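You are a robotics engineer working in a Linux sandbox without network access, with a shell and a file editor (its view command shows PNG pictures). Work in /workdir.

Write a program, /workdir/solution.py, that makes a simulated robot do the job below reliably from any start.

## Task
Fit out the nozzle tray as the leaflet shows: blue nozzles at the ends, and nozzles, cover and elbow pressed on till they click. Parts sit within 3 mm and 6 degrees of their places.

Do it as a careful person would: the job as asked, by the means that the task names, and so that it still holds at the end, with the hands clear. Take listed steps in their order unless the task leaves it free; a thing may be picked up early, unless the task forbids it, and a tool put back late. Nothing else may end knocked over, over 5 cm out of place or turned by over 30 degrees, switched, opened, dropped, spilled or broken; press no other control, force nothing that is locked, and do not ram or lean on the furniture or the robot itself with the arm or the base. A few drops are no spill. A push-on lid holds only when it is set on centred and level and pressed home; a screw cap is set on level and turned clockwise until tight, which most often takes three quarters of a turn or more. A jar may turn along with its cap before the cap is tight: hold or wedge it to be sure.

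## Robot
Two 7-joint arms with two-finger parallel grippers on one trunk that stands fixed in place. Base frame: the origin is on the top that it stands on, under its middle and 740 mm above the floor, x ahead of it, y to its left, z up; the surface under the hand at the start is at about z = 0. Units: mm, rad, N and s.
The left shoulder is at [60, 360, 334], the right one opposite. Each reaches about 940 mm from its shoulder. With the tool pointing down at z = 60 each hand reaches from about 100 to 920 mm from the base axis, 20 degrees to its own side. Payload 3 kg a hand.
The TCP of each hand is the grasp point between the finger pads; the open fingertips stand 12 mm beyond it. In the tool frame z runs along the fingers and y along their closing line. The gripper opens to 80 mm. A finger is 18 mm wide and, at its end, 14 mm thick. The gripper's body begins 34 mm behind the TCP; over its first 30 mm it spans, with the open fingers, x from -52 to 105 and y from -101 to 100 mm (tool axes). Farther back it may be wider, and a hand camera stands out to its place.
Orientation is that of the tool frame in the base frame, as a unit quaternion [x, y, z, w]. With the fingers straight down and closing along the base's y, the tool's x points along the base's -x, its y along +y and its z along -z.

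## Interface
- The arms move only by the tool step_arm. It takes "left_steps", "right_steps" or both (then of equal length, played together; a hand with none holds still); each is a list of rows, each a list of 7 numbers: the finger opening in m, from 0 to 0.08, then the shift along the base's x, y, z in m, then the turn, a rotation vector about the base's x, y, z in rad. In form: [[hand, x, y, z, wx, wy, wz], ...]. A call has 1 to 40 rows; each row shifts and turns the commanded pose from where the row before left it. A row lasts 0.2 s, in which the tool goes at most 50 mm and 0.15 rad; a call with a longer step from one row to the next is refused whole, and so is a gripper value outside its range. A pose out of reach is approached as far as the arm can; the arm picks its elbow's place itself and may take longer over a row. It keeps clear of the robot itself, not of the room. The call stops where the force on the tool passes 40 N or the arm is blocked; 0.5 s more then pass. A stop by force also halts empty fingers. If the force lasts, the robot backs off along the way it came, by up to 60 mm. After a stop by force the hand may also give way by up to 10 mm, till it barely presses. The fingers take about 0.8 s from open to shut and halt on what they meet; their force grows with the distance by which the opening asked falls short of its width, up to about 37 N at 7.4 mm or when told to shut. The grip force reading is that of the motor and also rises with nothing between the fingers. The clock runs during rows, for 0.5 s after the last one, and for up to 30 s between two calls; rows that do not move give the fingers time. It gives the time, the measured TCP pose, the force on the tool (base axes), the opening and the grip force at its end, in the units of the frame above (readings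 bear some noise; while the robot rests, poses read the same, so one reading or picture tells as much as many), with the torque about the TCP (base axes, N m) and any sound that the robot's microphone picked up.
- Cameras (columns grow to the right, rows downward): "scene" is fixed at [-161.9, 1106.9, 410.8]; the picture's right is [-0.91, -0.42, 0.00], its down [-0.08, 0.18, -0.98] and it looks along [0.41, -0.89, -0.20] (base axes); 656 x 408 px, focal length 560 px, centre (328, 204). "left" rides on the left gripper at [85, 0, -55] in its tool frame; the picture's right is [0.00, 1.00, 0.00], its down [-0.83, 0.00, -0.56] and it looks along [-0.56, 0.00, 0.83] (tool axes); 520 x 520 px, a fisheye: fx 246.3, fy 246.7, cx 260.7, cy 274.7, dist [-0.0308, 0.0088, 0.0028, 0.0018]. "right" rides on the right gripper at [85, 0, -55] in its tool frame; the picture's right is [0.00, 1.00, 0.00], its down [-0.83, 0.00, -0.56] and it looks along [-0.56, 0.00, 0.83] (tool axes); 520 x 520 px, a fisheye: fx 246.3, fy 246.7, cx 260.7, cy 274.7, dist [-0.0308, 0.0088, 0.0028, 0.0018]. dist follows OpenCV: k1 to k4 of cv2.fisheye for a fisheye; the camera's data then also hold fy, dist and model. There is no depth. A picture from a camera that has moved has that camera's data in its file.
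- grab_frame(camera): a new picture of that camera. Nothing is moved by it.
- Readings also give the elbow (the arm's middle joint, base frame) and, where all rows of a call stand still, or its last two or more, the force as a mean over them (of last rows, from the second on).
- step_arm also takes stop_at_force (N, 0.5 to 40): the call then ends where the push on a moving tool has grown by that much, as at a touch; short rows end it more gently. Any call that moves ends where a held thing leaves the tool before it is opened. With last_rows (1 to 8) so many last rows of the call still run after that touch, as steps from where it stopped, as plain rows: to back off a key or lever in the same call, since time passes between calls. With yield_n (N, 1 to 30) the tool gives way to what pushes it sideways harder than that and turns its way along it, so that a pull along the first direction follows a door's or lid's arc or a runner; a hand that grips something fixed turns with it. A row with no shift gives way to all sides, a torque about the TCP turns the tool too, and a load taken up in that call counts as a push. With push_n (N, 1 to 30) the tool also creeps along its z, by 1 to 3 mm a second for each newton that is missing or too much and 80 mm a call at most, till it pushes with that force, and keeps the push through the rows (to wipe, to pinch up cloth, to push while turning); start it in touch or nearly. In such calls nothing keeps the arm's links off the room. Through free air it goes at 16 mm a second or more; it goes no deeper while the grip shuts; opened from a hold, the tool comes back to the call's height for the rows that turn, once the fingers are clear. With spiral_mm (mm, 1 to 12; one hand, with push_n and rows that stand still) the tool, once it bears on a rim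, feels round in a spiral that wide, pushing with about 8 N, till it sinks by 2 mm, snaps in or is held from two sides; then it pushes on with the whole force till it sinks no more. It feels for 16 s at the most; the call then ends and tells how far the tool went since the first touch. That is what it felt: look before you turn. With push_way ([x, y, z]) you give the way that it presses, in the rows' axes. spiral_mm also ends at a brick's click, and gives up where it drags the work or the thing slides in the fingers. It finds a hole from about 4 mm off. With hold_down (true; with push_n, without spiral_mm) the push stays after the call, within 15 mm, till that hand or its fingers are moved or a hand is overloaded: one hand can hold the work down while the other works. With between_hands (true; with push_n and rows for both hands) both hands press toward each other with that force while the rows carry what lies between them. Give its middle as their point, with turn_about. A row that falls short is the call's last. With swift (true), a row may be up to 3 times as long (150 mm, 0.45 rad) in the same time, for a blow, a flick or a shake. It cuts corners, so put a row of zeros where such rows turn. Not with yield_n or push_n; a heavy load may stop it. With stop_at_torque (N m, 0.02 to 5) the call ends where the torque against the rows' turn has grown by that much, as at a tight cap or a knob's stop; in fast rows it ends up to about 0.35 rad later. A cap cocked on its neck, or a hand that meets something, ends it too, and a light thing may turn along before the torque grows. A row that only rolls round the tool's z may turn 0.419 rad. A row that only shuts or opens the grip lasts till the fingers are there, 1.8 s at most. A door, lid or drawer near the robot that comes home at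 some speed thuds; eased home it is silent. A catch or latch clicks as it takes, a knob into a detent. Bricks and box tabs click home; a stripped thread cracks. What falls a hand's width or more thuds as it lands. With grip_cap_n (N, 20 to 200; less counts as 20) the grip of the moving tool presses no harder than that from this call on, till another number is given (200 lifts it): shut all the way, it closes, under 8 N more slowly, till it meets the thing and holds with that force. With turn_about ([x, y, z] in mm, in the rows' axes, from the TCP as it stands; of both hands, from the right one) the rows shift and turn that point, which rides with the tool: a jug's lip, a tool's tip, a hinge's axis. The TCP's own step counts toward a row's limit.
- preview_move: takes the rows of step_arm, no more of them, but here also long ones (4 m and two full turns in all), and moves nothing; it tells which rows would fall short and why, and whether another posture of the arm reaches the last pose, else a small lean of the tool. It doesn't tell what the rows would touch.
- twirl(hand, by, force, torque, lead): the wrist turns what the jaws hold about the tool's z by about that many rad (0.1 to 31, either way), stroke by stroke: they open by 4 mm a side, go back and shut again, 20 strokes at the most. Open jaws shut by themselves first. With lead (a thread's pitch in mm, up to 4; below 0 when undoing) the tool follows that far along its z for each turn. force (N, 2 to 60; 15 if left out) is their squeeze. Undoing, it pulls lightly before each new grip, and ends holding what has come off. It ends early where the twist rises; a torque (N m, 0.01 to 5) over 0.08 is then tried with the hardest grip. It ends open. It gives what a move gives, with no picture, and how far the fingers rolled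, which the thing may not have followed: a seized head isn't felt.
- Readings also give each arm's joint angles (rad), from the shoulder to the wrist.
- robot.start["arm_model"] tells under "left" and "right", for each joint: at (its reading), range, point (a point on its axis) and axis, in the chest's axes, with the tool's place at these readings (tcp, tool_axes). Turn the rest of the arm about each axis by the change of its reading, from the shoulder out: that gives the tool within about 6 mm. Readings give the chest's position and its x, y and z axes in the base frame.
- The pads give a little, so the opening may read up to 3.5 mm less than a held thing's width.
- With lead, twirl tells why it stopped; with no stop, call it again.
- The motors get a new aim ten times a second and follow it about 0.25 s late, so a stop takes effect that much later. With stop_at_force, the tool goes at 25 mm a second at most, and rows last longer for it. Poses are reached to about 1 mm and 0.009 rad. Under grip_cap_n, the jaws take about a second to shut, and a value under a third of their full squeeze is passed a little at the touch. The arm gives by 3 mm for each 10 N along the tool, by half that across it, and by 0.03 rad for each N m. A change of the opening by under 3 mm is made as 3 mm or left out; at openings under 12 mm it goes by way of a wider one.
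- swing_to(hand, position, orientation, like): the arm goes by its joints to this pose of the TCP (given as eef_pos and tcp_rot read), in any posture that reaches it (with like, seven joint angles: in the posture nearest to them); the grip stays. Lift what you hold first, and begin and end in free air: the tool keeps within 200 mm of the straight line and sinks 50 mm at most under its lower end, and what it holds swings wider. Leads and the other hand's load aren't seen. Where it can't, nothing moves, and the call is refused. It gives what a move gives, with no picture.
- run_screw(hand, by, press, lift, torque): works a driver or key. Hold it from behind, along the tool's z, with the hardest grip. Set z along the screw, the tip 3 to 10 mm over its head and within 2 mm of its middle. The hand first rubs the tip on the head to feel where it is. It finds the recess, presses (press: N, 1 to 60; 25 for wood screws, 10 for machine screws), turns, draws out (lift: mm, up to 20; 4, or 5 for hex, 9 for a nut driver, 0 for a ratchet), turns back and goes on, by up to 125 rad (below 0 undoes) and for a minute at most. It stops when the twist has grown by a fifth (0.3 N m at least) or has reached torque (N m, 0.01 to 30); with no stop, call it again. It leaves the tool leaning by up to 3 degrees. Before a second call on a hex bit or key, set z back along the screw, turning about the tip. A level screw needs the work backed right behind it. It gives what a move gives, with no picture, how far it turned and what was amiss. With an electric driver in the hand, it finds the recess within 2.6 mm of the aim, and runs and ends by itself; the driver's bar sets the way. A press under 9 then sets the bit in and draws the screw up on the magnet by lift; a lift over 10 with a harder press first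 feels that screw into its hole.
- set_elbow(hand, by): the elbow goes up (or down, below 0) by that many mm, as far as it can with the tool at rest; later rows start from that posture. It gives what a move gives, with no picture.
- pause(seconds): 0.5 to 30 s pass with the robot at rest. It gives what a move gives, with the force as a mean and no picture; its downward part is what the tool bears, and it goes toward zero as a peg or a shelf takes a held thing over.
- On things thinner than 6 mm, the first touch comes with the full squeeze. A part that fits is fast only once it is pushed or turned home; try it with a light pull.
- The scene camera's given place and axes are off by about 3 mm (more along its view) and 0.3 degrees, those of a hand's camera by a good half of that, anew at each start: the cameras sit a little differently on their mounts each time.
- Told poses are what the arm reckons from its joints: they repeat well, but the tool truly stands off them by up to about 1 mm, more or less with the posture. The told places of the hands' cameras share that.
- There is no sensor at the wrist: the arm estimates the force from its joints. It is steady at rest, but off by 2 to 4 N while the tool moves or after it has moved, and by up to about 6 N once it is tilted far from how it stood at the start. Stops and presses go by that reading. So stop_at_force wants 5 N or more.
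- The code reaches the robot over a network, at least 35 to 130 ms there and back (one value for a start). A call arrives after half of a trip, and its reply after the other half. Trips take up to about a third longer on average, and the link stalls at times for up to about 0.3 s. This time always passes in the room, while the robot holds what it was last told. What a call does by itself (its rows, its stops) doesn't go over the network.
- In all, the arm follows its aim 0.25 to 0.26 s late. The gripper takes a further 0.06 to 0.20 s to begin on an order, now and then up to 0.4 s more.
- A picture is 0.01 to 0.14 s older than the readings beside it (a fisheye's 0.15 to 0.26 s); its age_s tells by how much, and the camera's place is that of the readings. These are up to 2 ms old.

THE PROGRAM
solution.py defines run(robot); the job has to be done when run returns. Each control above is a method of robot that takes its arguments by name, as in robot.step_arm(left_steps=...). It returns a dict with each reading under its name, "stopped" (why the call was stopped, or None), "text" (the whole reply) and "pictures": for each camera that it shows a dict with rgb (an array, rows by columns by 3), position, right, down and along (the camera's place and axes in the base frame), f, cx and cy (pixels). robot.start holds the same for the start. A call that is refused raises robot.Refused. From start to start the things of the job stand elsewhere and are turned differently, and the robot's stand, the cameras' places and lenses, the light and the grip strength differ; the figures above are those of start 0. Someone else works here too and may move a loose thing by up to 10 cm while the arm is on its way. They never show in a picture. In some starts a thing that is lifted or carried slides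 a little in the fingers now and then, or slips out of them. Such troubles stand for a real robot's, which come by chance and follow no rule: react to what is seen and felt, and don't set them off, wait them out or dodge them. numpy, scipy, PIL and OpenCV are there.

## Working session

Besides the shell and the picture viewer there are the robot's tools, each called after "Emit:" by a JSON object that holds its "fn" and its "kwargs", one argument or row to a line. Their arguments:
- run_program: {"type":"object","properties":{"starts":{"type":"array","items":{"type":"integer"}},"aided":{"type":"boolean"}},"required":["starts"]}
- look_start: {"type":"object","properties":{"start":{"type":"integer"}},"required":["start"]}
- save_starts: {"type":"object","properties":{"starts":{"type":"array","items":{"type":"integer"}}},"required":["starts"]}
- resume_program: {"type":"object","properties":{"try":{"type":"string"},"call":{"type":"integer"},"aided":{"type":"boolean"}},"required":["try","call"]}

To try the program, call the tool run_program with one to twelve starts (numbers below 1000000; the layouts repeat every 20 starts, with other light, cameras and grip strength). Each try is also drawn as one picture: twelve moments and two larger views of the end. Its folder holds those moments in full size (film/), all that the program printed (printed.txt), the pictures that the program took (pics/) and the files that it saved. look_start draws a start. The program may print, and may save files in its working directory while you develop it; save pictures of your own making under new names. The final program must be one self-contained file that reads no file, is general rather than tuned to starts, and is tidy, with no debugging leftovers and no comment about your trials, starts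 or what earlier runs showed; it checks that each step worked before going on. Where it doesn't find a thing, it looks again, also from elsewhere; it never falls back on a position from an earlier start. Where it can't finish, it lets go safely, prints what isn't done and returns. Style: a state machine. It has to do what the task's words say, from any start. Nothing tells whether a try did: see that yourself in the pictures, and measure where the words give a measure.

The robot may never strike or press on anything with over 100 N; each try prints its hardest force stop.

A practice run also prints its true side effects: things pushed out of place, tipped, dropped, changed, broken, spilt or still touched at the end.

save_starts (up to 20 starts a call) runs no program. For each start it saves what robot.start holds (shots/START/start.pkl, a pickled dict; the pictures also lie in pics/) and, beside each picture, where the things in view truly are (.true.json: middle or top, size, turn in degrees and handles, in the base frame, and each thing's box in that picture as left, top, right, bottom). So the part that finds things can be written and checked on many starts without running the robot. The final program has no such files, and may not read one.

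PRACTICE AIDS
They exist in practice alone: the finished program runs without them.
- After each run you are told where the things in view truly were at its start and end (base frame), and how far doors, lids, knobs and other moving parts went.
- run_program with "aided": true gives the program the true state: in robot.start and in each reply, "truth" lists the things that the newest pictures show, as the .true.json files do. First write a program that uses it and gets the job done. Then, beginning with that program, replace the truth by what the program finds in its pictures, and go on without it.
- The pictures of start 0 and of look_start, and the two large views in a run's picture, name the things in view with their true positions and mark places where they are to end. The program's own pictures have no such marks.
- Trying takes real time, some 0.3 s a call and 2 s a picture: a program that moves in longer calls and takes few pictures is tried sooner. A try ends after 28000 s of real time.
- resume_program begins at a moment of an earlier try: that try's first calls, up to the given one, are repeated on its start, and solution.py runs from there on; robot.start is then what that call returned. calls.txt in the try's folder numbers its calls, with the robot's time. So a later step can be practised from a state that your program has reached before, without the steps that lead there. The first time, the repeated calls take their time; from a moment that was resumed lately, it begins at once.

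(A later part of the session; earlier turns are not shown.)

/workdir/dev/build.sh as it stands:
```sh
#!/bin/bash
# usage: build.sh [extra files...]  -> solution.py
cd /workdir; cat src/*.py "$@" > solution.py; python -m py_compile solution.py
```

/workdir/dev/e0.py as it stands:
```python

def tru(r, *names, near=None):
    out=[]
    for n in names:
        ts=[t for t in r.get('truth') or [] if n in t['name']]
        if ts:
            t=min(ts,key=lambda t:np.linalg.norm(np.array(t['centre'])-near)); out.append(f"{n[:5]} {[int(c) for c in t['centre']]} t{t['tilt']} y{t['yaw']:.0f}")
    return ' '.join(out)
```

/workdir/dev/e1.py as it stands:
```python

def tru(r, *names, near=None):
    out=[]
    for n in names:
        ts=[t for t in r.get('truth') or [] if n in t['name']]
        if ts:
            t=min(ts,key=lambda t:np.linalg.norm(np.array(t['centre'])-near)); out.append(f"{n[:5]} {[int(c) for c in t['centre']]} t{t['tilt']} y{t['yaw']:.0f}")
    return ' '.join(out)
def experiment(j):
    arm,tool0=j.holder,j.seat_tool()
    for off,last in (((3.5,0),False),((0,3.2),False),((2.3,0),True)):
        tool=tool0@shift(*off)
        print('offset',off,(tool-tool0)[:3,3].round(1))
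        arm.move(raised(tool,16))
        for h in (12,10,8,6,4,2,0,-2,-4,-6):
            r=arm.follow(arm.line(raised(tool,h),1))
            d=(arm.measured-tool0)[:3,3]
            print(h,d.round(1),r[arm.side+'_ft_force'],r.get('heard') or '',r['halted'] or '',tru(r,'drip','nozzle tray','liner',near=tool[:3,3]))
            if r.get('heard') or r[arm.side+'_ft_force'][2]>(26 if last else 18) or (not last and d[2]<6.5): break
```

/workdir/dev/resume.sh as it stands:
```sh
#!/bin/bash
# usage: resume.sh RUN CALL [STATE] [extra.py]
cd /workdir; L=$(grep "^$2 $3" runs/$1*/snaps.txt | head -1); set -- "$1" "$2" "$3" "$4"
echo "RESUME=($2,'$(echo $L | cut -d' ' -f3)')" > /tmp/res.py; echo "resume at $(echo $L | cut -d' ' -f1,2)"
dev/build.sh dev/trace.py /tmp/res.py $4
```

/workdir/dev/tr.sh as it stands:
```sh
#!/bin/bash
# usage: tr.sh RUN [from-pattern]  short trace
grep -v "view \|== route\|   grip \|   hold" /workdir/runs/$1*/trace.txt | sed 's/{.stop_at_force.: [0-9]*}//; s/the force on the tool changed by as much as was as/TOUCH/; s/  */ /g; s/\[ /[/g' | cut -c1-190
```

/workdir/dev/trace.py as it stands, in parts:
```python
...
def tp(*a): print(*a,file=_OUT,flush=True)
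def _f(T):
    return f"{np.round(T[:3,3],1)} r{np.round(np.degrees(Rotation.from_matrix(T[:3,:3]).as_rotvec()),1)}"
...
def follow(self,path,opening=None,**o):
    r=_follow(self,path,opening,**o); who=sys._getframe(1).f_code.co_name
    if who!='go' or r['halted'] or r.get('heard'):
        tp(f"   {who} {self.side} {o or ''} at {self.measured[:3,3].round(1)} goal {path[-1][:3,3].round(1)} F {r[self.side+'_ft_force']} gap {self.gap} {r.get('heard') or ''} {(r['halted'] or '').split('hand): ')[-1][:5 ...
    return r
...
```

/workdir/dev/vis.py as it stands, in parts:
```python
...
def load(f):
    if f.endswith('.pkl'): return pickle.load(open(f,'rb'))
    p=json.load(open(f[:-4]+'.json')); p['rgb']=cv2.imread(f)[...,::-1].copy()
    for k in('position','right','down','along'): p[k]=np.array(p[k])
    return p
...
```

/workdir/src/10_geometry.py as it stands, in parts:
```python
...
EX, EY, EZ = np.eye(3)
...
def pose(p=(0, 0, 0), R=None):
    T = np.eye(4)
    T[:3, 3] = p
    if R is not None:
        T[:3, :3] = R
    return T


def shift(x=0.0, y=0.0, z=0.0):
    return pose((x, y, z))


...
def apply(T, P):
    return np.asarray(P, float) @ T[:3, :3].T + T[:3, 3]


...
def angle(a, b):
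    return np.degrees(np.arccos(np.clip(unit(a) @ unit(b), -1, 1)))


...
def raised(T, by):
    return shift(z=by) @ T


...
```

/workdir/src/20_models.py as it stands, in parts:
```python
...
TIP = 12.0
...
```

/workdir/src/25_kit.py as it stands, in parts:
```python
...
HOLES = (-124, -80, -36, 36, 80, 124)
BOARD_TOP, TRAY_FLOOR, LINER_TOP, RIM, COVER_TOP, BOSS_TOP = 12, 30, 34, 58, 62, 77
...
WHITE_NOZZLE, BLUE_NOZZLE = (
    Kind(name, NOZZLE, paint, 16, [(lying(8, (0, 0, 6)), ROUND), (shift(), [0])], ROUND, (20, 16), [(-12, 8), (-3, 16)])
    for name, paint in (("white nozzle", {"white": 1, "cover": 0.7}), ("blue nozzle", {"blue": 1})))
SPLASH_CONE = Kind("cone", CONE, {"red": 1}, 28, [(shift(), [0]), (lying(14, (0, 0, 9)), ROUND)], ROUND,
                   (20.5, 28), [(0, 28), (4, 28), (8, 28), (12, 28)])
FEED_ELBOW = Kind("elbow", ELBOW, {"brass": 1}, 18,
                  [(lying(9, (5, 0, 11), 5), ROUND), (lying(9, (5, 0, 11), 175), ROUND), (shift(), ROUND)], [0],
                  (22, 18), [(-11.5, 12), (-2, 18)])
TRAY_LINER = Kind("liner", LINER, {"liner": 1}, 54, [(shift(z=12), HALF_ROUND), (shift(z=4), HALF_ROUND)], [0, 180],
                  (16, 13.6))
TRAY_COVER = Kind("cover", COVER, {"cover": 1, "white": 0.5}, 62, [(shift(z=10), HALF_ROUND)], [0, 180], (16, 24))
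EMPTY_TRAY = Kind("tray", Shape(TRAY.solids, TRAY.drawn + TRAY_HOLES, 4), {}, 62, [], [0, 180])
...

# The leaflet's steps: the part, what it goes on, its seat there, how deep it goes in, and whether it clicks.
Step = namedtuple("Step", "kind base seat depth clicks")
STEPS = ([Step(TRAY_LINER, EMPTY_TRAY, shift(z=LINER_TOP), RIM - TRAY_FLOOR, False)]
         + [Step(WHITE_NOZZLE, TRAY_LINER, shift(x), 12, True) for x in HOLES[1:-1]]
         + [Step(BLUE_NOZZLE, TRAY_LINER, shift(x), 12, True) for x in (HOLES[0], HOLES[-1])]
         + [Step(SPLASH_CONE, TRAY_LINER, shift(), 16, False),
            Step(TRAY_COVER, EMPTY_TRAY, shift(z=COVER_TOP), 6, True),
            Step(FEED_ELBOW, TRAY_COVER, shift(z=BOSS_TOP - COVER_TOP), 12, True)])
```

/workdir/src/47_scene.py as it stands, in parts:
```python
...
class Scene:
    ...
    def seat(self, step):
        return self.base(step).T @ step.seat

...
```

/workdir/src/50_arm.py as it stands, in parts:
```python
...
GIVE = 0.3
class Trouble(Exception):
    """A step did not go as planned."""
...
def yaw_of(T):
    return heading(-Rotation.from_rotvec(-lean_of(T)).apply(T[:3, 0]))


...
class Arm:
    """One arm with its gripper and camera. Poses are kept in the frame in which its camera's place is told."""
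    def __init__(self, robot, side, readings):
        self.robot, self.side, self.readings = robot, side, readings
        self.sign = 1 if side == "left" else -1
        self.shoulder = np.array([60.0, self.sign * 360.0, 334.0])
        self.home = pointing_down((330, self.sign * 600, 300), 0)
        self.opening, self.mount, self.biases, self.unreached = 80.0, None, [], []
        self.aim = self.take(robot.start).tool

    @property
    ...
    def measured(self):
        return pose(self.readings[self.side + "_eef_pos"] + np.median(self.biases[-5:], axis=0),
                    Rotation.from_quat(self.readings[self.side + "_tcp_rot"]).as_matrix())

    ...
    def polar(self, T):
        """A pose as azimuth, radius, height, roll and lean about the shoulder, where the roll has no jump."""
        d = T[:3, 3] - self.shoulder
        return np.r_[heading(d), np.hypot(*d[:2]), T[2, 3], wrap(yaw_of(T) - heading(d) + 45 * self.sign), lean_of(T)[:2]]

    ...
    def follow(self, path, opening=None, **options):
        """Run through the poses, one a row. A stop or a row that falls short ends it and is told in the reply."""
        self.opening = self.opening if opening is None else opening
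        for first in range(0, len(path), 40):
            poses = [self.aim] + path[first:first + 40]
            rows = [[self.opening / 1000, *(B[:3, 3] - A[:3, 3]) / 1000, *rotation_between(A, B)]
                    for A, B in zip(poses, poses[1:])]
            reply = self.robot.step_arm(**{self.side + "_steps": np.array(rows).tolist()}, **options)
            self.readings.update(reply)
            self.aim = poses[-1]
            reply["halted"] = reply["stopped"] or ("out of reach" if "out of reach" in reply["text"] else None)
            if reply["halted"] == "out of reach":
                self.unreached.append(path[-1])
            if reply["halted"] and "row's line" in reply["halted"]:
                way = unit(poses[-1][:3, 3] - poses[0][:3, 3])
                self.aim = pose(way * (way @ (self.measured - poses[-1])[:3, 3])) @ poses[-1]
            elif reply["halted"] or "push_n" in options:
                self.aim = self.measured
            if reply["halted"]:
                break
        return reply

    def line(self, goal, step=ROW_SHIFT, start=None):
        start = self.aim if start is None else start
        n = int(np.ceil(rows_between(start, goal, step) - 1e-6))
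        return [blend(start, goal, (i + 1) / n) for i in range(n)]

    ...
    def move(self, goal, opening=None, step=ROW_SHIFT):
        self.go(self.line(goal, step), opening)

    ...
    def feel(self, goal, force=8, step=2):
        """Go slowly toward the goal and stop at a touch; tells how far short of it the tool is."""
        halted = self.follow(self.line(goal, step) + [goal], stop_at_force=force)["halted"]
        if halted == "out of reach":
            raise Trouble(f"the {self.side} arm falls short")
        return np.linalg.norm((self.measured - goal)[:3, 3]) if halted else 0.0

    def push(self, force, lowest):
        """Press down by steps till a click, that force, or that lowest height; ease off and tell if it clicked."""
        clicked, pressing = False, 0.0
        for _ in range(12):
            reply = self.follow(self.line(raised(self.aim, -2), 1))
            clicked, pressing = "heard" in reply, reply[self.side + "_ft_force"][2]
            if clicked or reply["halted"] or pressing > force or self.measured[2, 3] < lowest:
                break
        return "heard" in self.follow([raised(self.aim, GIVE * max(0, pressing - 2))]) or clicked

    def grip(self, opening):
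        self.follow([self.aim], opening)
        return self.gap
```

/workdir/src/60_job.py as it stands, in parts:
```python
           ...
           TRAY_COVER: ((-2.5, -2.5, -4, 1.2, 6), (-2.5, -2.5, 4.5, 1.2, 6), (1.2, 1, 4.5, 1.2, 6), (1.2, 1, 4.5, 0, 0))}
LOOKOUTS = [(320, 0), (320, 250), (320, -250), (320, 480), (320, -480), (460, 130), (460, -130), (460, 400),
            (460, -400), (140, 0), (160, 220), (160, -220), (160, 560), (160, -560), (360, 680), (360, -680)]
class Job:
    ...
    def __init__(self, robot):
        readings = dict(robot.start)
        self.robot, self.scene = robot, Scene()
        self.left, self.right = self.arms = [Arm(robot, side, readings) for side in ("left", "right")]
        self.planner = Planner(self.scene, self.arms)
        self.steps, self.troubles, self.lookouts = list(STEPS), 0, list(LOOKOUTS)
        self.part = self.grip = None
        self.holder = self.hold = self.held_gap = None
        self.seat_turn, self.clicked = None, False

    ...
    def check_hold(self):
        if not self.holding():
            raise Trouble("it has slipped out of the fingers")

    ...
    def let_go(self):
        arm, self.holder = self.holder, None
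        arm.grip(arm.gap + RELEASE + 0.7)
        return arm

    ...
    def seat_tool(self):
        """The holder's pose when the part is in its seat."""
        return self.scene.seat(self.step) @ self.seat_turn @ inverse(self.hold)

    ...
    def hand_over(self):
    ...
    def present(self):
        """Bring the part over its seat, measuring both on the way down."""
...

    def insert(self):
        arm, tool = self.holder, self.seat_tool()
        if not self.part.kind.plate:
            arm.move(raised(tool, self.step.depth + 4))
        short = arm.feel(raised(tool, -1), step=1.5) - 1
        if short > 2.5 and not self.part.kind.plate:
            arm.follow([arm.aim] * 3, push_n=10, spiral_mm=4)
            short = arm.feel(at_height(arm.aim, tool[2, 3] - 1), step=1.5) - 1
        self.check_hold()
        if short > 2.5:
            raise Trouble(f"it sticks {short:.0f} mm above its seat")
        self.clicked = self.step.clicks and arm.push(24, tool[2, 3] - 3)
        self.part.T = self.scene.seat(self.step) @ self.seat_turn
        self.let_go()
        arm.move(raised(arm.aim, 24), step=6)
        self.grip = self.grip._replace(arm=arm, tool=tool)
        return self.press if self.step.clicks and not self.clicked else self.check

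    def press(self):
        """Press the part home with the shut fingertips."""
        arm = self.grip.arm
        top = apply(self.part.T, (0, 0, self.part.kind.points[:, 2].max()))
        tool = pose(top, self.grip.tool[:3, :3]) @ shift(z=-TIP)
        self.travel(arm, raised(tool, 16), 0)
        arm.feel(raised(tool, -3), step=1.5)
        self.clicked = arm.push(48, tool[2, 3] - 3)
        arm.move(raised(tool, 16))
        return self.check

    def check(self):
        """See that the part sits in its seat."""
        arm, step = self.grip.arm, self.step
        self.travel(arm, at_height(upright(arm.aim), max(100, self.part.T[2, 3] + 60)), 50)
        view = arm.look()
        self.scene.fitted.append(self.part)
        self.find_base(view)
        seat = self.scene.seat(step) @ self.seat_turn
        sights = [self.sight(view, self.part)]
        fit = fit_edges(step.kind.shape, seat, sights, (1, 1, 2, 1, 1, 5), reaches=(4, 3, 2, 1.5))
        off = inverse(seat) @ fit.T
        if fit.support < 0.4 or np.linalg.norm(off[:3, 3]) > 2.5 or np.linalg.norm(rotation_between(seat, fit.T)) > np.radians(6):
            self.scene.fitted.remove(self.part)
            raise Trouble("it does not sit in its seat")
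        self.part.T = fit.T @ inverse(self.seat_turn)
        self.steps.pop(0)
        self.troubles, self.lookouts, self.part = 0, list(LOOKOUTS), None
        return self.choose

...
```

Emit:
{"fn": "resume_program", "kwargs": {
  "try": "021_start23",
  "call": 65,
  "aided": true
}}

```text
start 23: the program ran to its end; ended at 176 s after 21 calls; force stops 0; side effects: wt nozzle4 is still touched; picture: runs/023_start23/film.png
truly, at the start (base frame, mm): tray liner middle [440.0, 80.0, 30.0], turned -90.0 degrees; splash cone middle [330.0, -259.0, 23.0], turned -105.0 degrees; white drip nozzle middle [367.0, 232.0, 20.0], turned -21.0 degrees; white drip nozzle middle [340.0, 112.0, 28.0], turned -90.0 degrees; blue drip nozzle middle [340.0, 156.0, 28.0], turned -90.0 degrees; white drip nozzle middle [367.0, 69.0, 20.0], turned 160.0 degrees; white drip nozzle middle [340.0, -20.0, 28.0], turned -90.0 degrees; blue drip nozzle middle [340.0, 24.0, 28.0], turned -90.0 degrees; tray cover middle [468.0, -248.0, 25.0], turned -87.0 degrees; feed elbow middle [390.0, -420.0, 20.0], turned -85.0 degrees; tray leaflet middle [623.0, -105.0, 133.0], turned -89.0 degrees; tray kit board middle [335.0, -110.0, 16.0], turned -90.0 degrees
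truly, at the end (base frame, mm): tray liner middle [250.0, -110.0, 40.0], turned 90.0 degrees; splash cone middle [330.0, -259.0, 23.0], turned -105.0 degrees; white drip nozzle middle [367.0, 232.0, 20.0], turned -21.0 degrees; white drip nozzle middle [250.0, -30.0, 38.0], turned -52.0 degrees; blue drip nozzle middle [340.0, 156.0, 28.0], turned -90.0 degrees; white drip nozzle middle [367.0, 69.0, 20.0], turned 160.0 degrees; white drip nozzle middle [251.0, -74.0, 38.0], turned -30.0 degrees; blue drip nozzle middle [340.0, 24.0, 28.0], turned -90.0 degrees; tray cover middle [468.0, -248.0, 25.0], turned -87.0 degrees; feed elbow middle [390.0, -421.0, 21.0], turned -85.0 degrees; nozzle tray middle [250.0, -110.0, 35.0], turned -90.0 degrees; tray kit board middle [335.0, -110.0, 16.0], turned -90.0 degrees; tray leaflet middle [623.0, -105.0, 133.0], turned -89.0 degrees
offset (3.5, 0) [ 3.  -1.7 -0. ]
12 [ 3.1 -1.5 11.8] [-0.1, -1.3, 2.0]   drip [253, -75, 49] t0 y-30 nozzl [250, -110, 35] t0 y-90 liner [250, -110, 40] t0 y90
10 [ 3.2 -1.4 11.8] [-1.0, -3.0, 8.9]   drip [253, -75, 49] t0 y-30 nozzl [250, -109, 35] t0 y-90 liner [250, -110, 40] t0 y90
8 [ 3.3 -1.2 11.7] [-1.9, -4.4, 15.4]   drip [253, -75, 49] t0 y-30 nozzl [250, -109, 35] t0 y-90 liner [250, -110, 40] t0 y90
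6 [ 3.5 -0.6 11.6] [-3.1, -5.9, 21.9]   drip [253, -75, 49] t0 y-30 nozzl [250, -109, 35] t0 y-90 liner [250, -110, 40] t0 y90
offset (0, 3.2) [-1.6 -2.8  0. ]
12 [-1.  -2.  10.5] [1.5, 0.2, 0.8]   drip [249, -76, 48] t0 y-30 nozzl [250, -110, 35] t0 y-90 liner [249, -111, 40] t0 y90
10 [-1.3 -2.1  8.4] [1.9, -0.4, 0.5]   drip [249, -76, 45] t0 y-30 nozzl [250, -110, 35] t0 y-90 liner [249, -111, 40] t0 y90
8 [-1.2 -1.9  7.9] [0.6, -1.3, 3.9]   drip [249, -76, 45] t0 y-30 nozzl [250, -110, 35] t0 y-90 liner [249, -111, 40] t0 y90
6 [-1.2 -1.9  7.9] [0.0, -3.3, 10.9]   drip [249, -76, 45] t0 y-30 nozzl [250, -110, 35] t0 y-90 liner [249, -111, 40] t0 y90
4 [-1.2 -1.8  7.9] [-1.0, -4.8, 18.0]   drip [249, -76, 45] t0 y-30 nozzl [250, -110, 35] t0 y-90 liner [249, -111, 40] t0 y90
2 [-1.2 -1.8  7.9] [-1.6, -4.0, 23.7]   drip [249, -76, 45] t0 y-30 nozzl [250, -110, 35] t0 y-90 liner [249, -111, 40] t0 y90
offset (2.3, 0) [ 2.  -1.1 -0. ]
12 [ 1.8 -1.1 10.7] [1.3, -1.9, 0.4]   drip [251, -75, 48] t2 y-30 nozzl [250, -110, 35] t0 y-90 liner [249, -111, 40] t0 y90
10 [ 2.  -0.8  9.2] [1.0, -1.8, 3.4]   drip [251, -75, 46] t3 y-30 nozzl [250, -110, 35] t0 y-90 liner [250, -111, 40] t0 y90
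8 [ 1.7 -1.   8.3] [0.9, -2.8, 6.0]   drip [251, -75, 45] t3 y-30 nozzl [250, -110, 35] t0 y-90 liner [250, -111, 40] t0 y90
6 [ 1.8 -0.9  6.2] [0.6, -2.7, 6.3]   drip [251, -75, 44] t3 y-30 nozzl [250, -110, 35] t0 y-90 liner [250, -111, 40] t0 y90
4 [ 1.8 -0.9  5.3] [-0.3, -3.8, 10.6]   drip [251, -75, 43] t3 y-30 nozzl [250, -110, 35] t0 y-90 liner [250, -110, 40] t0 y90
2 [ 1.7 -0.8  4.7] [-1.2, -4.3, 14.5]   drip [251, -75, 42] t3 y-30 nozzl [250, -110, 35] t0 y-90 liner [250, -110, 40] t0 y90
0 [ 1.9 -0.8  4. ] [-1.4, -5.0, 18.1]   drip [251, -74, 41] t3 y-30 nozzl [250, -110, 35] t0 y-90 liner [250, -110, 40] t0 y90
-2 [ 1.8 -0.5  0.9] [-1.1, -4.8, 16.1] snap  drip [251, -74, 38] t3 y-30 nozzl [250, -110, 35] t0 y-90 liner [250, -110, 40] t0 y90
```

```bash
cd /workdir && python - <<'EOF'
import re
def sub(f,a,b,n=1):
    s=open(f).read(); assert s.count(a)>=1,(f,a); open(f,'w').write(s.replace(a,b) if n==0 else s.replace(a,b,n))
sub('src/25_kit.py','''# The leaflet's steps: the part, what it goes on, its seat there, how deep it goes in, and whether it clicks.
Step = namedtuple("Step", "kind base seat depth clicks")
STEPS = ([Step(TRAY_LINER, EMPTY_TRAY, shift(z=LINER_TOP), RIM - TRAY_FLOOR, False)]
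         + [Step(WHITE_NOZZLE, TRAY_LINER, shift(x), 12, True) for x in HOLES[1:-1]]
         + [Step(BLUE_NOZZLE, TRAY_LINER, shift(x), 12, True) for x in (HOLES[0], HOLES[-1])]
         + [Step(SPLASH_CONE, TRAY_LINER, shift(), 16, False),
            Step(TRAY_COVER, EMPTY_TRAY, shift(z=COVER_TOP), 6, True),
            Step(FEED_ELBOW, TRAY_COVER, shift(z=BOSS_TOP - COVER_TOP), 12, True)])''',
'''# The leaflet's steps: the part, what it goes on, its seat there, how deep it goes in, how near its seat it has
# surely passed the last rim, and whether it clicks.
Step = namedtuple("Step", "kind base seat depth caught clicks")
STEPS = ([Step(TRAY_LINER, EMPTY_TRAY, shift(z=LINER_TOP), RIM - TRAY_FLOOR, 4, False)]
         + [Step(WHITE_NOZZLE, TRAY_LINER, shift(x), 12, 6.3, True) for x in HOLES[1:-1]]
         + [Step(BLUE_NOZZLE, TRAY_LINER, shift(x), 12, 6.3, True) for x in (HOLES[0], HOLES[-1])]
         + [Step(SPLASH_CONE, TRAY_LINER, shift(), 16, 6, False),
            Step(TRAY_COVER, EMPTY_TRAY, shift(z=COVER_TOP), 6, 3.5, True),
            Step(FEED_ELBOW, TRAY_COVER, shift(z=BOSS_TOP - COVER_TOP), 12, 6.3, True)])''')
sub('src/50_arm.py','''        self.opening, self.mount, self.biases, self.unreached = 80.0, None, [], []
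''','''        self.opening, self.mount, self.biases, self.unreached = 80.0, None, [], []
        self.clicked = False
''')
sub('src/50_arm.py','''            self.aim = poses[-1]
            reply["halted"]''','''            self.aim = poses[-1]
            self.clicked |= any(sound in str(reply.get("heard")) for sound in ("snap", "click"))
            reply["halted"]''')
sub('src/50_arm.py','''            elif reply["halted"] or "push_n" in options:''','''            elif reply["halted"]:''')
s=open('src/50_arm.py').read()
a=s.index('    def push(self'); b=s.index('    def grip(self')
s=s[:a]+'''    def push(self, force, lowest):
        """Press down by steps till a click, that force, or that lowest height; then ease off."""
        pressing = 0.0
        for _ in range(12):
            if self.clicked or pressing > force or self.measured[2, 3] < lowest:
                break
            reply = self.follow(self.line(raised(self.aim, -2), 1))
            pressing = reply[self.side + "_ft_force"][2]
            if reply["halted"]:
                break
        self.follow([raised(self.aim, GIVE * max(0, pressing - 4))])

'''+s[b:]
open('src/50_arm.py','w').write(s)
s=open('src/60_job.py').read()
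a=s.index('    def insert(self'); b=s.index('    def check(self')
s=s[:a]+'''    def insert(self):
        """Lower the part into its seat and push it home; after a landing on the rim, the next try is a little aside."""
        arm, step, tool = self.holder, self.step, self.seat_tool()
        if not step.kind.plate:
            tool = tool @ shift(*ASIDE[self.misses % len(ASIDE)])
            arm.move(raised(tool, step.depth + 4))
        arm.clicked = False
        short = arm.feel(raised(tool, -1), step=1.5) - 1
        if step.clicks and short < step.caught + 3:
            arm.push(23, tool[2, 3] - 3)
        short = arm.measured[2, 3] - tool[2, 3]
        self.check_hold()
        if short > step.caught and not arm.clicked:
            self.misses += 1
            raise Trouble(f"it has landed {short:.0f} mm above its seat")
        self.part.T = self.scene.seat(step) @ self.seat_turn
        self.let_go()
        arm.move(raised(arm.aim, 24), step=6)
        self.grip = self.grip._replace(arm=arm, tool=tool)
        return self.press if step.clicks and not arm.clicked else self.check

    def press(self):
        """Press the part home with the shut fingertips."""
        arm = self.grip.arm
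        top = apply(self.part.T, (0, 0, self.part.kind.points[:, 2].max()))
        tool = pose(top, self.grip.tool[:3, :3]) @ shift(z=-TIP)
        arm.move(raised(tool, 16), 0)
        arm.feel(raised(tool, -3), step=1.5)
        arm.push(33, tool[2, 3] - 3)
        arm.move(raised(tool, 16))
        return self.check

'''+s[b:]
s=s.replace("self.seat_turn, self.clicked = None, False","self.seat_turn, self.misses = None, 0")
s=s.replace("self.troubles, self.lookouts, self.part = 0, list(LOOKOUTS), None","self.troubles, self.misses, self.lookouts, self.part = 0, 0, list(LOOKOUTS), None")
s=s.replace("LOOKOUTS = [(320, 0)","ASIDE = ((0, 0), (0, 0), (1.5, 0), (-1.5, 0), (0, 1.5), (0, -1.5), (1.7, 1.7), (-1.7, -1.7), (1.7, -1.7), (-1.7, 1.7))\nLOOKOUTS = [(320, 0)")
open('src/60_job.py','w').write(s)
EOF
cat > dev/sub.py <<'EOF'
def sub(f,a,b):
    f='/workdir/src/'+[x for x in __import__('os').listdir('/workdir/src') if x.startswith(f)][0]
    s=open(f).read(); assert s.count(a)==1,(f,s.count(a),a); open(f,'w').write(s.replace(a,b))
def between(f,a,b,new):
    f='/workdir/src/'+[x for x in __import__('os').listdir('/workdir/src') if x.startswith(f)][0]
    s=open(f).read(); i=s.index(a); k=s.index(b,i+1) if b else len(s); open(f,'w').write(s[:i]+new+s[k:])
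EOF
dev/build.sh dev/trace.py
```

```text
(no output)
```

Emit:
{"fn": "run_program", "kwargs": {
  "starts": [23],
  "aided": true
}}

```text
start 23: the program ran to its end; ended at 235 s after 119 calls; force stops 0; side effects: none; picture: runs/024_start23/film.png
truly, at the start (base frame, mm): tray liner middle [440.0, 80.0, 30.0], turned -90.0 degrees; splash cone middle [330.0, -259.0, 23.0], turned -105.0 degrees; white drip nozzle middle [367.0, 232.0, 20.0], turned -21.0 degrees; white drip nozzle middle [340.0, 112.0, 28.0], turned -90.0 degrees; blue drip nozzle middle [340.0, 156.0, 28.0], turned -90.0 degrees; white drip nozzle middle [367.0, 69.0, 20.0], turned 160.0 degrees; white drip nozzle middle [340.0, -20.0, 28.0], turned -90.0 degrees; blue drip nozzle middle [340.0, 24.0, 28.0], turned -90.0 degrees; tray cover middle [468.0, -248.0, 25.0], turned -87.0 degrees; feed elbow middle [390.0, -420.0, 20.0], turned -85.0 degrees; tray leaflet middle [623.0, -105.0, 133.0], turned -89.0 degrees; tray kit board middle [335.0, -110.0, 16.0], turned -90.0 degrees
truly, at the end (base frame, mm): tray liner middle [251.0, -111.0, 40.0], turned 90.0 degrees; splash cone middle [330.0, -259.0, 23.0], turned -105.0 degrees; white drip nozzle middle [419.0, 30.0, 27.0], turned 112.0 degrees; white drip nozzle middle [250.0, -30.0, 37.0], turned -45.0 degrees; blue drip nozzle middle [340.0, 156.0, 28.0], turned -90.0 degrees; white drip nozzle middle [367.0, 69.0, 20.0], turned 160.0 degrees; white drip nozzle middle [251.0, -75.0, 38.0], turned -30.0 degrees; blue drip nozzle middle [340.0, 24.0, 28.0], turned -90.0 degrees; tray cover middle [468.0, -248.0, 25.0], turned -87.0 degrees; feed elbow middle [390.0, -420.0, 20.0], turned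 -85.0 degrees
white nozzle: the left arm was halted: out of reach
white nozzle: the left arm was halted: out of reach
white nozzle: the left arm was halted: out of reach
white nozzle: the left arm was halted: out of reach
Not done: white nozzle, white nozzle, blue nozzle, blue nozzle, cone, cover, elbow
```

```bash
cd /workdir && dev/tr.sh 024_ | tail -62; tail -5 runs/024_start23/calls.txt
```

```text
== check [white nozzle] t=115.7 call=53
 fit find_base liner sup 0.92 at [252.4 -109.2 34.2] d [0. 0.4 -0.1] ERR [1.4 1.8 0.2] tilt 0.3/0 yaw -89.6/90.0
 fit check drip sup 0.79 at [251.2 -29.3 33.8] d [-0.6 -0.1 -0.1] ERR [1.2 0.7 -0.2] tilt 0.3/1 yaw 45.4/-45.0
== choose [white nozzle] t=117.3 call=55
 part [340.8 -21.2 28.4] up=True sc=0.87 grip right cost 0.0 w16 o28 at [340.8 -21.2 44.7] yaw 90 lean 0 room 5.9 cpu 2.6
== inspect [white nozzle] t=117.3 call=55
 part [341. -18.6 28. ] up=True sc=0.78 grip right cost 0.0 w16 o28 at [341. -18.5 44.2] yaw 90 lean 0 room 6.0 cpu 1.8
== approach [white nozzle] t=122.9 call=57
 fit approach drip sup 0.93 at [340.7 -18.6 24.2] d [-0.3 -0. -0. ] ERR [0.7 1.4 -0.8] tilt 0.8/0 yaw 0.1/-90.0
== pick [white nozzle] t=126.5 call=59
 feel right at [340.5 -18.6 45.4] goal [340.7 -18.5 44.2] F [1.4, -0.1, 0.6] gap 27.8 
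== present [white nozzle] t=133.3 call=63
 fit find_in_hand drip sup 0.64 at [221.4 -55.5 101.8] d [0.1 0.2 0.1] ERR [0.5 1.5 -1.2] tilt 0.5/0 yaw 60.2/-30.0
 fit find_base liner sup 0.97 at [252. -109.3 34.1] d [-0.4 -0.1 -0.1] ERR [1. 1.7 0.1] tilt 0.3/0 yaw -89.7/90.0
 fit find_in_hand drip sup 0.68 at [251.5 -74. 54.9] d [-0.1 -0.1 0.1] ERR [0.5 1.1 -0.1] tilt 0.6/0 yaw 60.3/-30.0
 fit find_base liner sup 0.88 at [252.1 -109.5 34.1] d [0.1 -0.2 -0.1] ERR [1.2 1.5 0.1] tilt 0.3/0 yaw -89.6/90.0
== insert [white nozzle] t=138.7 call=67
 feel right at [251.4 -73.3 60. ] goal [251.7 -73.5 54. ] F [0.6, -2.0, 0.2] gap 15.1 TOUCH 
 push right at [251.5 -73.3 60. ] goal [251.7 -73.5 58. ] F [0.2, -3.2, 5.0] gap 15.1 
 push right at [251.6 -73.2 59.7] goal [251.7 -73.5 56. ] F [-0.9, -4.5, 10.8] gap 15.1 
 push right at [251.8 -73.1 58.4] goal [251.7 -73.5 54. ] F [-2.6, -5.9, 15.9] gap 15.1 
 push right at [251.8 -73.2 57.9] goal [251.7 -73.5 52. ] F [-2.4, -4.1, 18.4] gap 15.1 
 push right at [251.7 -73.3 55. ] goal [251.7 -73.5 50. ] F [-1.8, -3.7, 16.0] gap 15.1 snap 
 push right at [251.7 -73.6 54.9] goal [251.7 -73.5 53.6] F [0.0, -2.3, 5.2] gap 15.1 
== check [white nozzle] t=151.4 call=77
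 fit find_base liner sup 0.89 at [252.2 -109.2 34.2] d [0.1 0.4 0.1] ERR [1.2 1.8 0.2] tilt 0.3/0 yaw -89.7/90.0
 fit check drip sup 0.76 at [251.2 -72.9 33.8] d [-0.9 0.3 -0.4] ERR [0.2 2.1 -1.2] tilt 0.4/2 yaw 60.3/-30.0
== choose [white nozzle] t=152.8 call=79
 part [367.2 233.8 19.9] up=False sc=0.71 grip right cost 17.2 w16 o28 at [364.8 227.5 25.9] yaw 69 lean 0 room -1.2 cpu 1.7
== inspect [white nozzle] t=152.8 call=79
 part [368.3 234. 19.2] up=False sc=0.77 grip right cost 16.6 w16 o28 at [365.9 227.7 25.2] yaw 69 lean 0 room -1.0 cpu 0.8
== free [white nozzle] t=158.3 call=81
 feel right at [366.9 238.8 39.9] goal [367.2 238.9 35.3] F [0.4, -1.4, 1.4] gap 0.0 TOUCH 
== choose [white nozzle] t=169.8 call=86
 part [387.9 234. 19.2] up=False sc=0.77 grip right cost 2.3 w8 o20 at [382.3 219.3 27.5] yaw 69 lean 0 room 3.6 cpu 1.8
== inspect [white nozzle] t=169.8 call=86
 part [382.3 238.1 19.5] up=False sc=0.74 grip right cost 3.4 w16 o28 at [380. 231.7 25.5] yaw 69 lean 0 room 3.5 cpu 1.5
== approach [white nozzle] t=173.6 call=88
 fit approach drip sup 0.82 at [380.9 235. 19.5] d [-0.1 -0.6 -0. ] ERR [1. 0.8 -0.5] tilt 90.5/90 yaw 159.7/-21.0
== pick [white nozzle] t=177.0 call=90
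 feel right at [379.4 231.3 26.2] goal [379.9 232.2 25.6] F [0.8, -2.0, 1.0] gap 28.5 
== hand_over [white nozzle] t=183.8 call=94
 fit hand_over drip sup 0.82 at [390.9 -45.5 123.4] d [0.5 0.3 -0.5] ERR [1.9 -0.4 0.5] tilt 45.1/45 yaw 179.7/19.0
 feel left at [393.2 -31.7 137.5] goal [390.8 -31.3 137.5] F [-0.1, -1.7, 3.6] gap 31.7 
== present [white nozzle] t=210.4 call=106
 go left at [295.9 -101.2 128.7] goal [221. -153.8 122. ] F [1.0, -0.5, 0.2] gap 14.6 out of reach 
 !! Trouble the left arm was halted: out of reach
== recover [white nozzle] t=212.3 call=107
== present [white nozzle] t=213.7 call=108
 go left at [294.3 -103.2 157.2] goal [254.7 -144.5 122. ] F [0.2, -0.9, -0.1] gap 14.6 out of reach 
 !! Trouble the left arm was halted: out of reach
== recover [white nozzle] t=214.8 call=109
== present [white nozzle] t=216.2 call=110
 go left at [291.4 -106.2 181.3] goal [254.7 -144.5 122. ] F [2.1, -1.2, -0.2] gap 14.6 out of reach 
 !! Trouble the left arm was halted: out of reach
== recover [white nozzle] t=217.5 call=111
== present [white nozzle] t=218.9 call=112
 go left at [287.3 -110.6 201.3] goal [254.7 -144.5 122. ] F [0.4, -0.6, -0.3] gap 14.6 out of reach 
 !! Trouble the left arm was halted: out of reach
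== finish [white nozzle] t=220.1 call=113
== lay_down [white nozzle] t=220.1 call=113
 feel left at [420.5 33.3 43.7] goal [420. 33.1 42.8] F [1.9, -1.1, 2.5] gap 14.6 
115 226.9 s step_arm
116 227.9 s step_arm
117 229.3 s step_arm
118 233.5 s step_arm
119 234.5 s step_arm
```

```bash
cd /workdir && cat dev/e0.py > dev/e1.py; cat >> dev/e1.py <<'EOF'
def experiment(j):
    arm=j.holder
    print('aim',_f(arm.aim),'yaw',yaw_of(arm.aim),arm.polar(arm.aim).round(1), arm.readings['left_joint angles'],arm.readings['left_elbow'], 'other',j.right.aim[:3,3])
    f0=Arm.follow
    def f(self,path,*a,**k):
        print('path',[ (p[:3,3].round(0).tolist(),round(yaw_of(p))) for p in path[::3]], 'end',self.polar(path[-1]).round(1))
        r=f0(self,path,*a,**k); print(r['text'][:1500]); return r
    Arm.follow=f
    try: j.present()
    except Trouble as t: print(t)
    print([ (k['range']) for k in j.robot.start['arm_model']['left']['joints']] if 'arm_model' in j.robot.start else j.robot.start.keys())
EOF
dev/resume.sh 024_ 106 present dev/e1.py; python - <<'EOF'
import pickle
s=pickle.load(open('/workdir/shots/23/start.pkl','rb'))
print(s['arm_model']['left'])
EOF
```

```text
resume at 106 present
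{'at': [0.0391, -0.0014, -0.00593, 2.21639, -0.00087, 0.92712, 0.03211], 'range': [[-2.86234, 2.86234], [-1.72788, 1.72788], [-2.86234, 2.86234], [0.10472, 3.03687], [-2.86234, 2.86234], [-0.57596, 3.12414], [-3.64774, 2.07694]], 'point': [[60.0, 360.0, 0.0], [60.0, 360.0, 0.0], [59.6, 360.0, 316.0], [142.0, 357.3, 316.1], [498.4, 345.5, 151.5], [498.4, 345.5, 151.5], [586.3, 342.6, 44.4]], 'axis': [[0.0, 0.0, -1.0], [0.0391, 0.9992, 0.0], [0.0013, -0.0001, -1.0], [0.0332, 0.9995, 0.0], [-0.7991, 0.0265, 0.6006], [0.0337, 0.9994, 0.0007], [0.0005, -0.0007, 1.0]], 'slides': [False, False, False, False, False, False, False], 'tcp': [586.3, 342.6, -55.6], 'tool_axes': [[-1.0, 0.0015, 0.0005], [0.0015, 1.0, 0.0007], [-0.0005, 0.0007, -1.0]]}
```

Emit:
{"fn": "resume_program", "kwargs": {
  "try": "024_start23",
  "call": 106,
  "aided": true
}}

```text
start 23: the program crashed; ended at 212 s after 1 calls; force stops 0; side effects: wt nozzle0 is still touched; picture: runs/025_start23/film.png
truly, at the start (base frame, mm): tray liner middle [440.0, 80.0, 30.0], turned -90.0 degrees; splash cone middle [330.0, -259.0, 23.0], turned -105.0 degrees; white drip nozzle middle [367.0, 232.0, 20.0], turned -21.0 degrees; white drip nozzle middle [340.0, 112.0, 28.0], turned -90.0 degrees; blue drip nozzle middle [340.0, 156.0, 28.0], turned -90.0 degrees; white drip nozzle middle [367.0, 69.0, 20.0], turned 160.0 degrees; white drip nozzle middle [340.0, -20.0, 28.0], turned -90.0 degrees; blue drip nozzle middle [340.0, 24.0, 28.0], turned -90.0 degrees; tray cover middle [468.0, -248.0, 25.0], turned -87.0 degrees; feed elbow middle [390.0, -420.0, 20.0], turned -85.0 degrees; tray leaflet middle [623.0, -105.0, 133.0], turned -89.0 degrees; tray kit board middle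 [335.0, -110.0, 16.0], turned -90.0 degrees
truly, at the end (base frame, mm): tray liner middle [251.0, -111.0, 40.0], turned 90.0 degrees; splash cone middle [330.0, -259.0, 23.0], turned -105.0 degrees; white drip nozzle middle [292.0, -102.0, 112.0], turned 35.0 degrees; white drip nozzle middle [250.0, -30.0, 37.0], turned -45.0 degrees; blue drip nozzle middle [340.0, 156.0, 28.0], turned -90.0 degrees; white drip nozzle middle [367.0, 69.0, 20.0], turned 160.0 degrees; white drip nozzle middle [251.0, -75.0, 38.0], turned -30.0 degrees; blue drip nozzle middle [340.0, 24.0, 28.0], turned -90.0 degrees; tray cover middle [468.0, -248.0, 25.0], turned -87.0 degrees; feed elbow middle [390.0, -420.0, 20.0], turned -85.0 degrees; nozzle tray middle [250.0, -110.0, 35.0], turned -90.0 degrees; tray kit board middle [335.0, -110.0, 16.0], turned -90.0 degrees; tray leaflet middle [623.0, -105.0, 133.0], turned -89.0 degrees
aim [390.8 -31.3 137.5] r[-180.    1.    0.] yaw 179.34298439119164 [-49.8 512.4 137.5 -85.9   0.    0. ] [2.861, -0.532, -2.018, 2.302, -0.742, 0.745, -1.77] [263.9, 342.1, 588.2] other [ 330. -600.  300.]
path [([357.0, -56.0, 134.0], -178), ([255.0, -129.0, 125.0], -168)] end [-72.6 538.4 122.  -47.   -0.    0. ]
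time_s: 212.2
left_eef_pos: [295.4, -101.2, 129.2]
left_tcp_rot: [0.997, 0.072, -0.004, 0.001]
left_ft_force: [0.5, 0.1, -0.2]
left_ft_torque: [0.05, 0.07, -0.05]
left_finger_gap: 14.6
left_grasp_force: 34.6
left_joint angles: [2.855, -1.55, -1.574, 2.217, -1.55, 1.552, -1.065]
left_elbow: [386.0, 369.9, 340.1]
left hand out of reach, approached as far as the arm can: row 3 (row 3: joint 1 at its end (1 is at the shoulder); short by 6.0 mm and 0.0 rad)
right_eef_pos: [328.4, -601.8, 300.1]
right_tcp_rot: [-0.001, 1.0, 0.002, -0.001]
right_ft_force: [1.3, -0.3, 0.3]
right_ft_torque: [-0.09, -0.02, -0.24]
right_finger_gap: 26.7
right_grasp_force: 0.0
right_joint angles: [-0.864, -0.548, 0.127, 2.69, 0.08, 1.002, -0.799]
right_elbow: [6.1, -281.0, 646.0]
left joints allow a turn about the tool's z of: [2.443, -3.142]
chest position: [-0.0, -0.1, 334.0]
chest axes: [[1.0, 0.0, 0.0], [0.0, 1.0, 0.0001], [0.0, -0.0001, 1.0]]
the left arm was halted: out of reach
Traceback (most recent call last):
  File "solution.py", line 1611, in run
    if 'experiment' in globals(): experiment(j); _dump(); return
                                  ~~~~~~~~~~^^^
  File "solution.py", line 1635, in experiment
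    print([ (k['range']) for k in j.robot.start['arm_model']['left']['joints']] if 'arm_model' in j.robot.start else j.robot.start.keys())
                                  ~~~~~~~~~~~~~~~~~~~~~~~~~~~~~~~~~~^^^^^^^^^^
KeyError: 'joints'
```

```bash
cd /workdir && python - <<'EOF'
s=open('dev/trace.py').read()
s=s.replace("""    if who!='go' or r['halted']""","""    if who=='go': tp(f"   joints {self.side} {self.aim[:3,3].round(0)} yaw {yaw_of(self.aim):.0f} lean {angle(self.aim[:3,2],-EZ):.0f} {np.round(r[self.side+'_joint angles'],1)}")
    if who!='go' or r['halted']""")
open('dev/trace.py','w').write(s)
s=open('dev/tr.sh').read().replace('"view \\|','"   joints\\|view \\|'); open('dev/tr.sh','w').write(s)
EOF
cat dev/e0.py > dev/e1.py; cat >> dev/e1.py <<'EOF'
def experiment(j):
    f0=Arm.follow
    def f(self,path,*a,**k):
        if self.side=='left' and not k and len(path)>3:
            for i in range(0,len(path),3):
                r=f0(self,path[i:i+3],*a,**k); print(self.aim[:3,3].round(0),round(yaw_of(self.aim)),round(angle(self.aim[:3,2],-EZ)),np.round(r['left_joint angles'],1))
            return r
        return f0(self,path,*a,**k)
    print(j.left.aim[:3,3],j.left.readings['left_joint angles'])
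    Arm.follow=f
    j.hand_over()
EOF
dev/resume.sh 024_ 94 hand_over dev/e1.py
```

```text
resume at 94 hand_over
```

Emit:
{"fn": "resume_program", "kwargs": {
  "try": "024_start23",
  "call": 94
}}

```text
start 23: the program ran to its end; ended at 218 s after 23 calls; force stops 0; side effects: wt nozzle0 is still touched; picture: runs/026_start23/film.png
truly, at the start (base frame, mm): tray liner middle [440.0, 80.0, 30.0], turned -90.0 degrees; splash cone middle [330.0, -259.0, 23.0], turned -105.0 degrees; white drip nozzle middle [367.0, 232.0, 20.0], turned -21.0 degrees; white drip nozzle middle [340.0, 112.0, 28.0], turned -90.0 degrees; blue drip nozzle middle [340.0, 156.0, 28.0], turned -90.0 degrees; white drip nozzle middle [367.0, 69.0, 20.0], turned 160.0 degrees; white drip nozzle middle [340.0, -20.0, 28.0], turned -90.0 degrees; blue drip nozzle middle [340.0, 24.0, 28.0], turned -90.0 degrees; tray cover middle [468.0, -248.0, 25.0], turned -87.0 degrees; feed elbow middle [390.0, -420.0, 20.0], turned -85.0 degrees; tray leaflet middle [623.0, -105.0, 133.0], turned -89.0 degrees; tray kit board middle [335.0, -110.0, 16.0], turned -90.0 degrees
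truly, at the end (base frame, mm): tray liner middle [251.0, -111.0, 40.0], turned 90.0 degrees; splash cone middle [330.0, -259.0, 23.0], turned -105.0 degrees; white drip nozzle middle [388.0, -31.0, 121.0], turned 26.0 degrees; white drip nozzle middle [250.0, -30.0, 37.0], turned -45.0 degrees; blue drip nozzle middle [340.0, 156.0, 28.0], turned -90.0 degrees; white drip nozzle middle [367.0, 69.0, 20.0], turned 160.0 degrees; white drip nozzle middle [251.0, -75.0, 38.0], turned -30.0 degrees; blue drip nozzle middle [340.0, 24.0, 28.0], turned -90.0 degrees; tray cover middle [468.0, -248.0, 25.0], turned -87.0 degrees; feed elbow middle [390.0, -420.0, 20.0], turned -85.0 degrees; tray kit board middle [335.0, -110.0, 16.0], turned -90.0 degrees; nozzle tray middle [250.0, -110.0, 35.0], turned -90.0 degrees; tray leaflet middle [623.0, -105.0, 133.0], turned -89.0 degrees
[330. 600. 300.] [-1.182, -0.595, 0.442, 2.683, 0.286, 1.026, -0.956]
[337. 540. 293.] -20 5 [-1.  -0.7  0.4  2.7  0.3  1.1 -1.2]
[344. 480. 287.] -41 10 [-0.8 -0.7  0.3  2.8  0.4  1.2 -1.5]
[351. 419. 280.] -64 16 [-0.6 -0.7  0.3  2.8  0.5  1.2 -1.8]
[358. 359. 274.] -87 21 [-0.5 -0.7  0.3  2.9  0.6  1.2 -2.1]
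[364. 299. 267.] -110 26 [-0.3 -0.7  0.3  2.9  0.7  1.1 -2.4]
[371. 239. 260.] -131 31 [-0.1 -0.6  0.3  2.9  0.9  1.  -2.7]
[378. 178. 254.] -151 37 [ 0.  -0.5  0.3  2.8  1.   0.9 -3.1]
[385. 118. 247.] -169 42 [ 0.2 -0.4  0.3  2.8  1.2  0.8 -3.4]
[390.  78. 243.] 180 45 [ 0.7 -0.3 -0.1  2.7  1.3  0.6 -3.6]
[390.  15. 181.] 180 45 [ 2.3 -0.6 -1.5  2.6  1.1  0.  -3.6]
[389.  -6. 160.] 180 45 [ 2.5 -0.7 -1.7  2.6  1.  -0.1 -3.6]
[391. -31. 139.] 179 22 [ 2.8 -0.4 -2.1  2.5 -0.3  0.2 -2.2]
[391. -31. 139.] 179 0 [ 2.9 -0.5 -2.   2.3 -0.7  0.7 -1.8]
[391. -31. 139.] 179 0 [ 2.9 -0.5 -2.   2.3 -0.7  0.7 -1.8]
```

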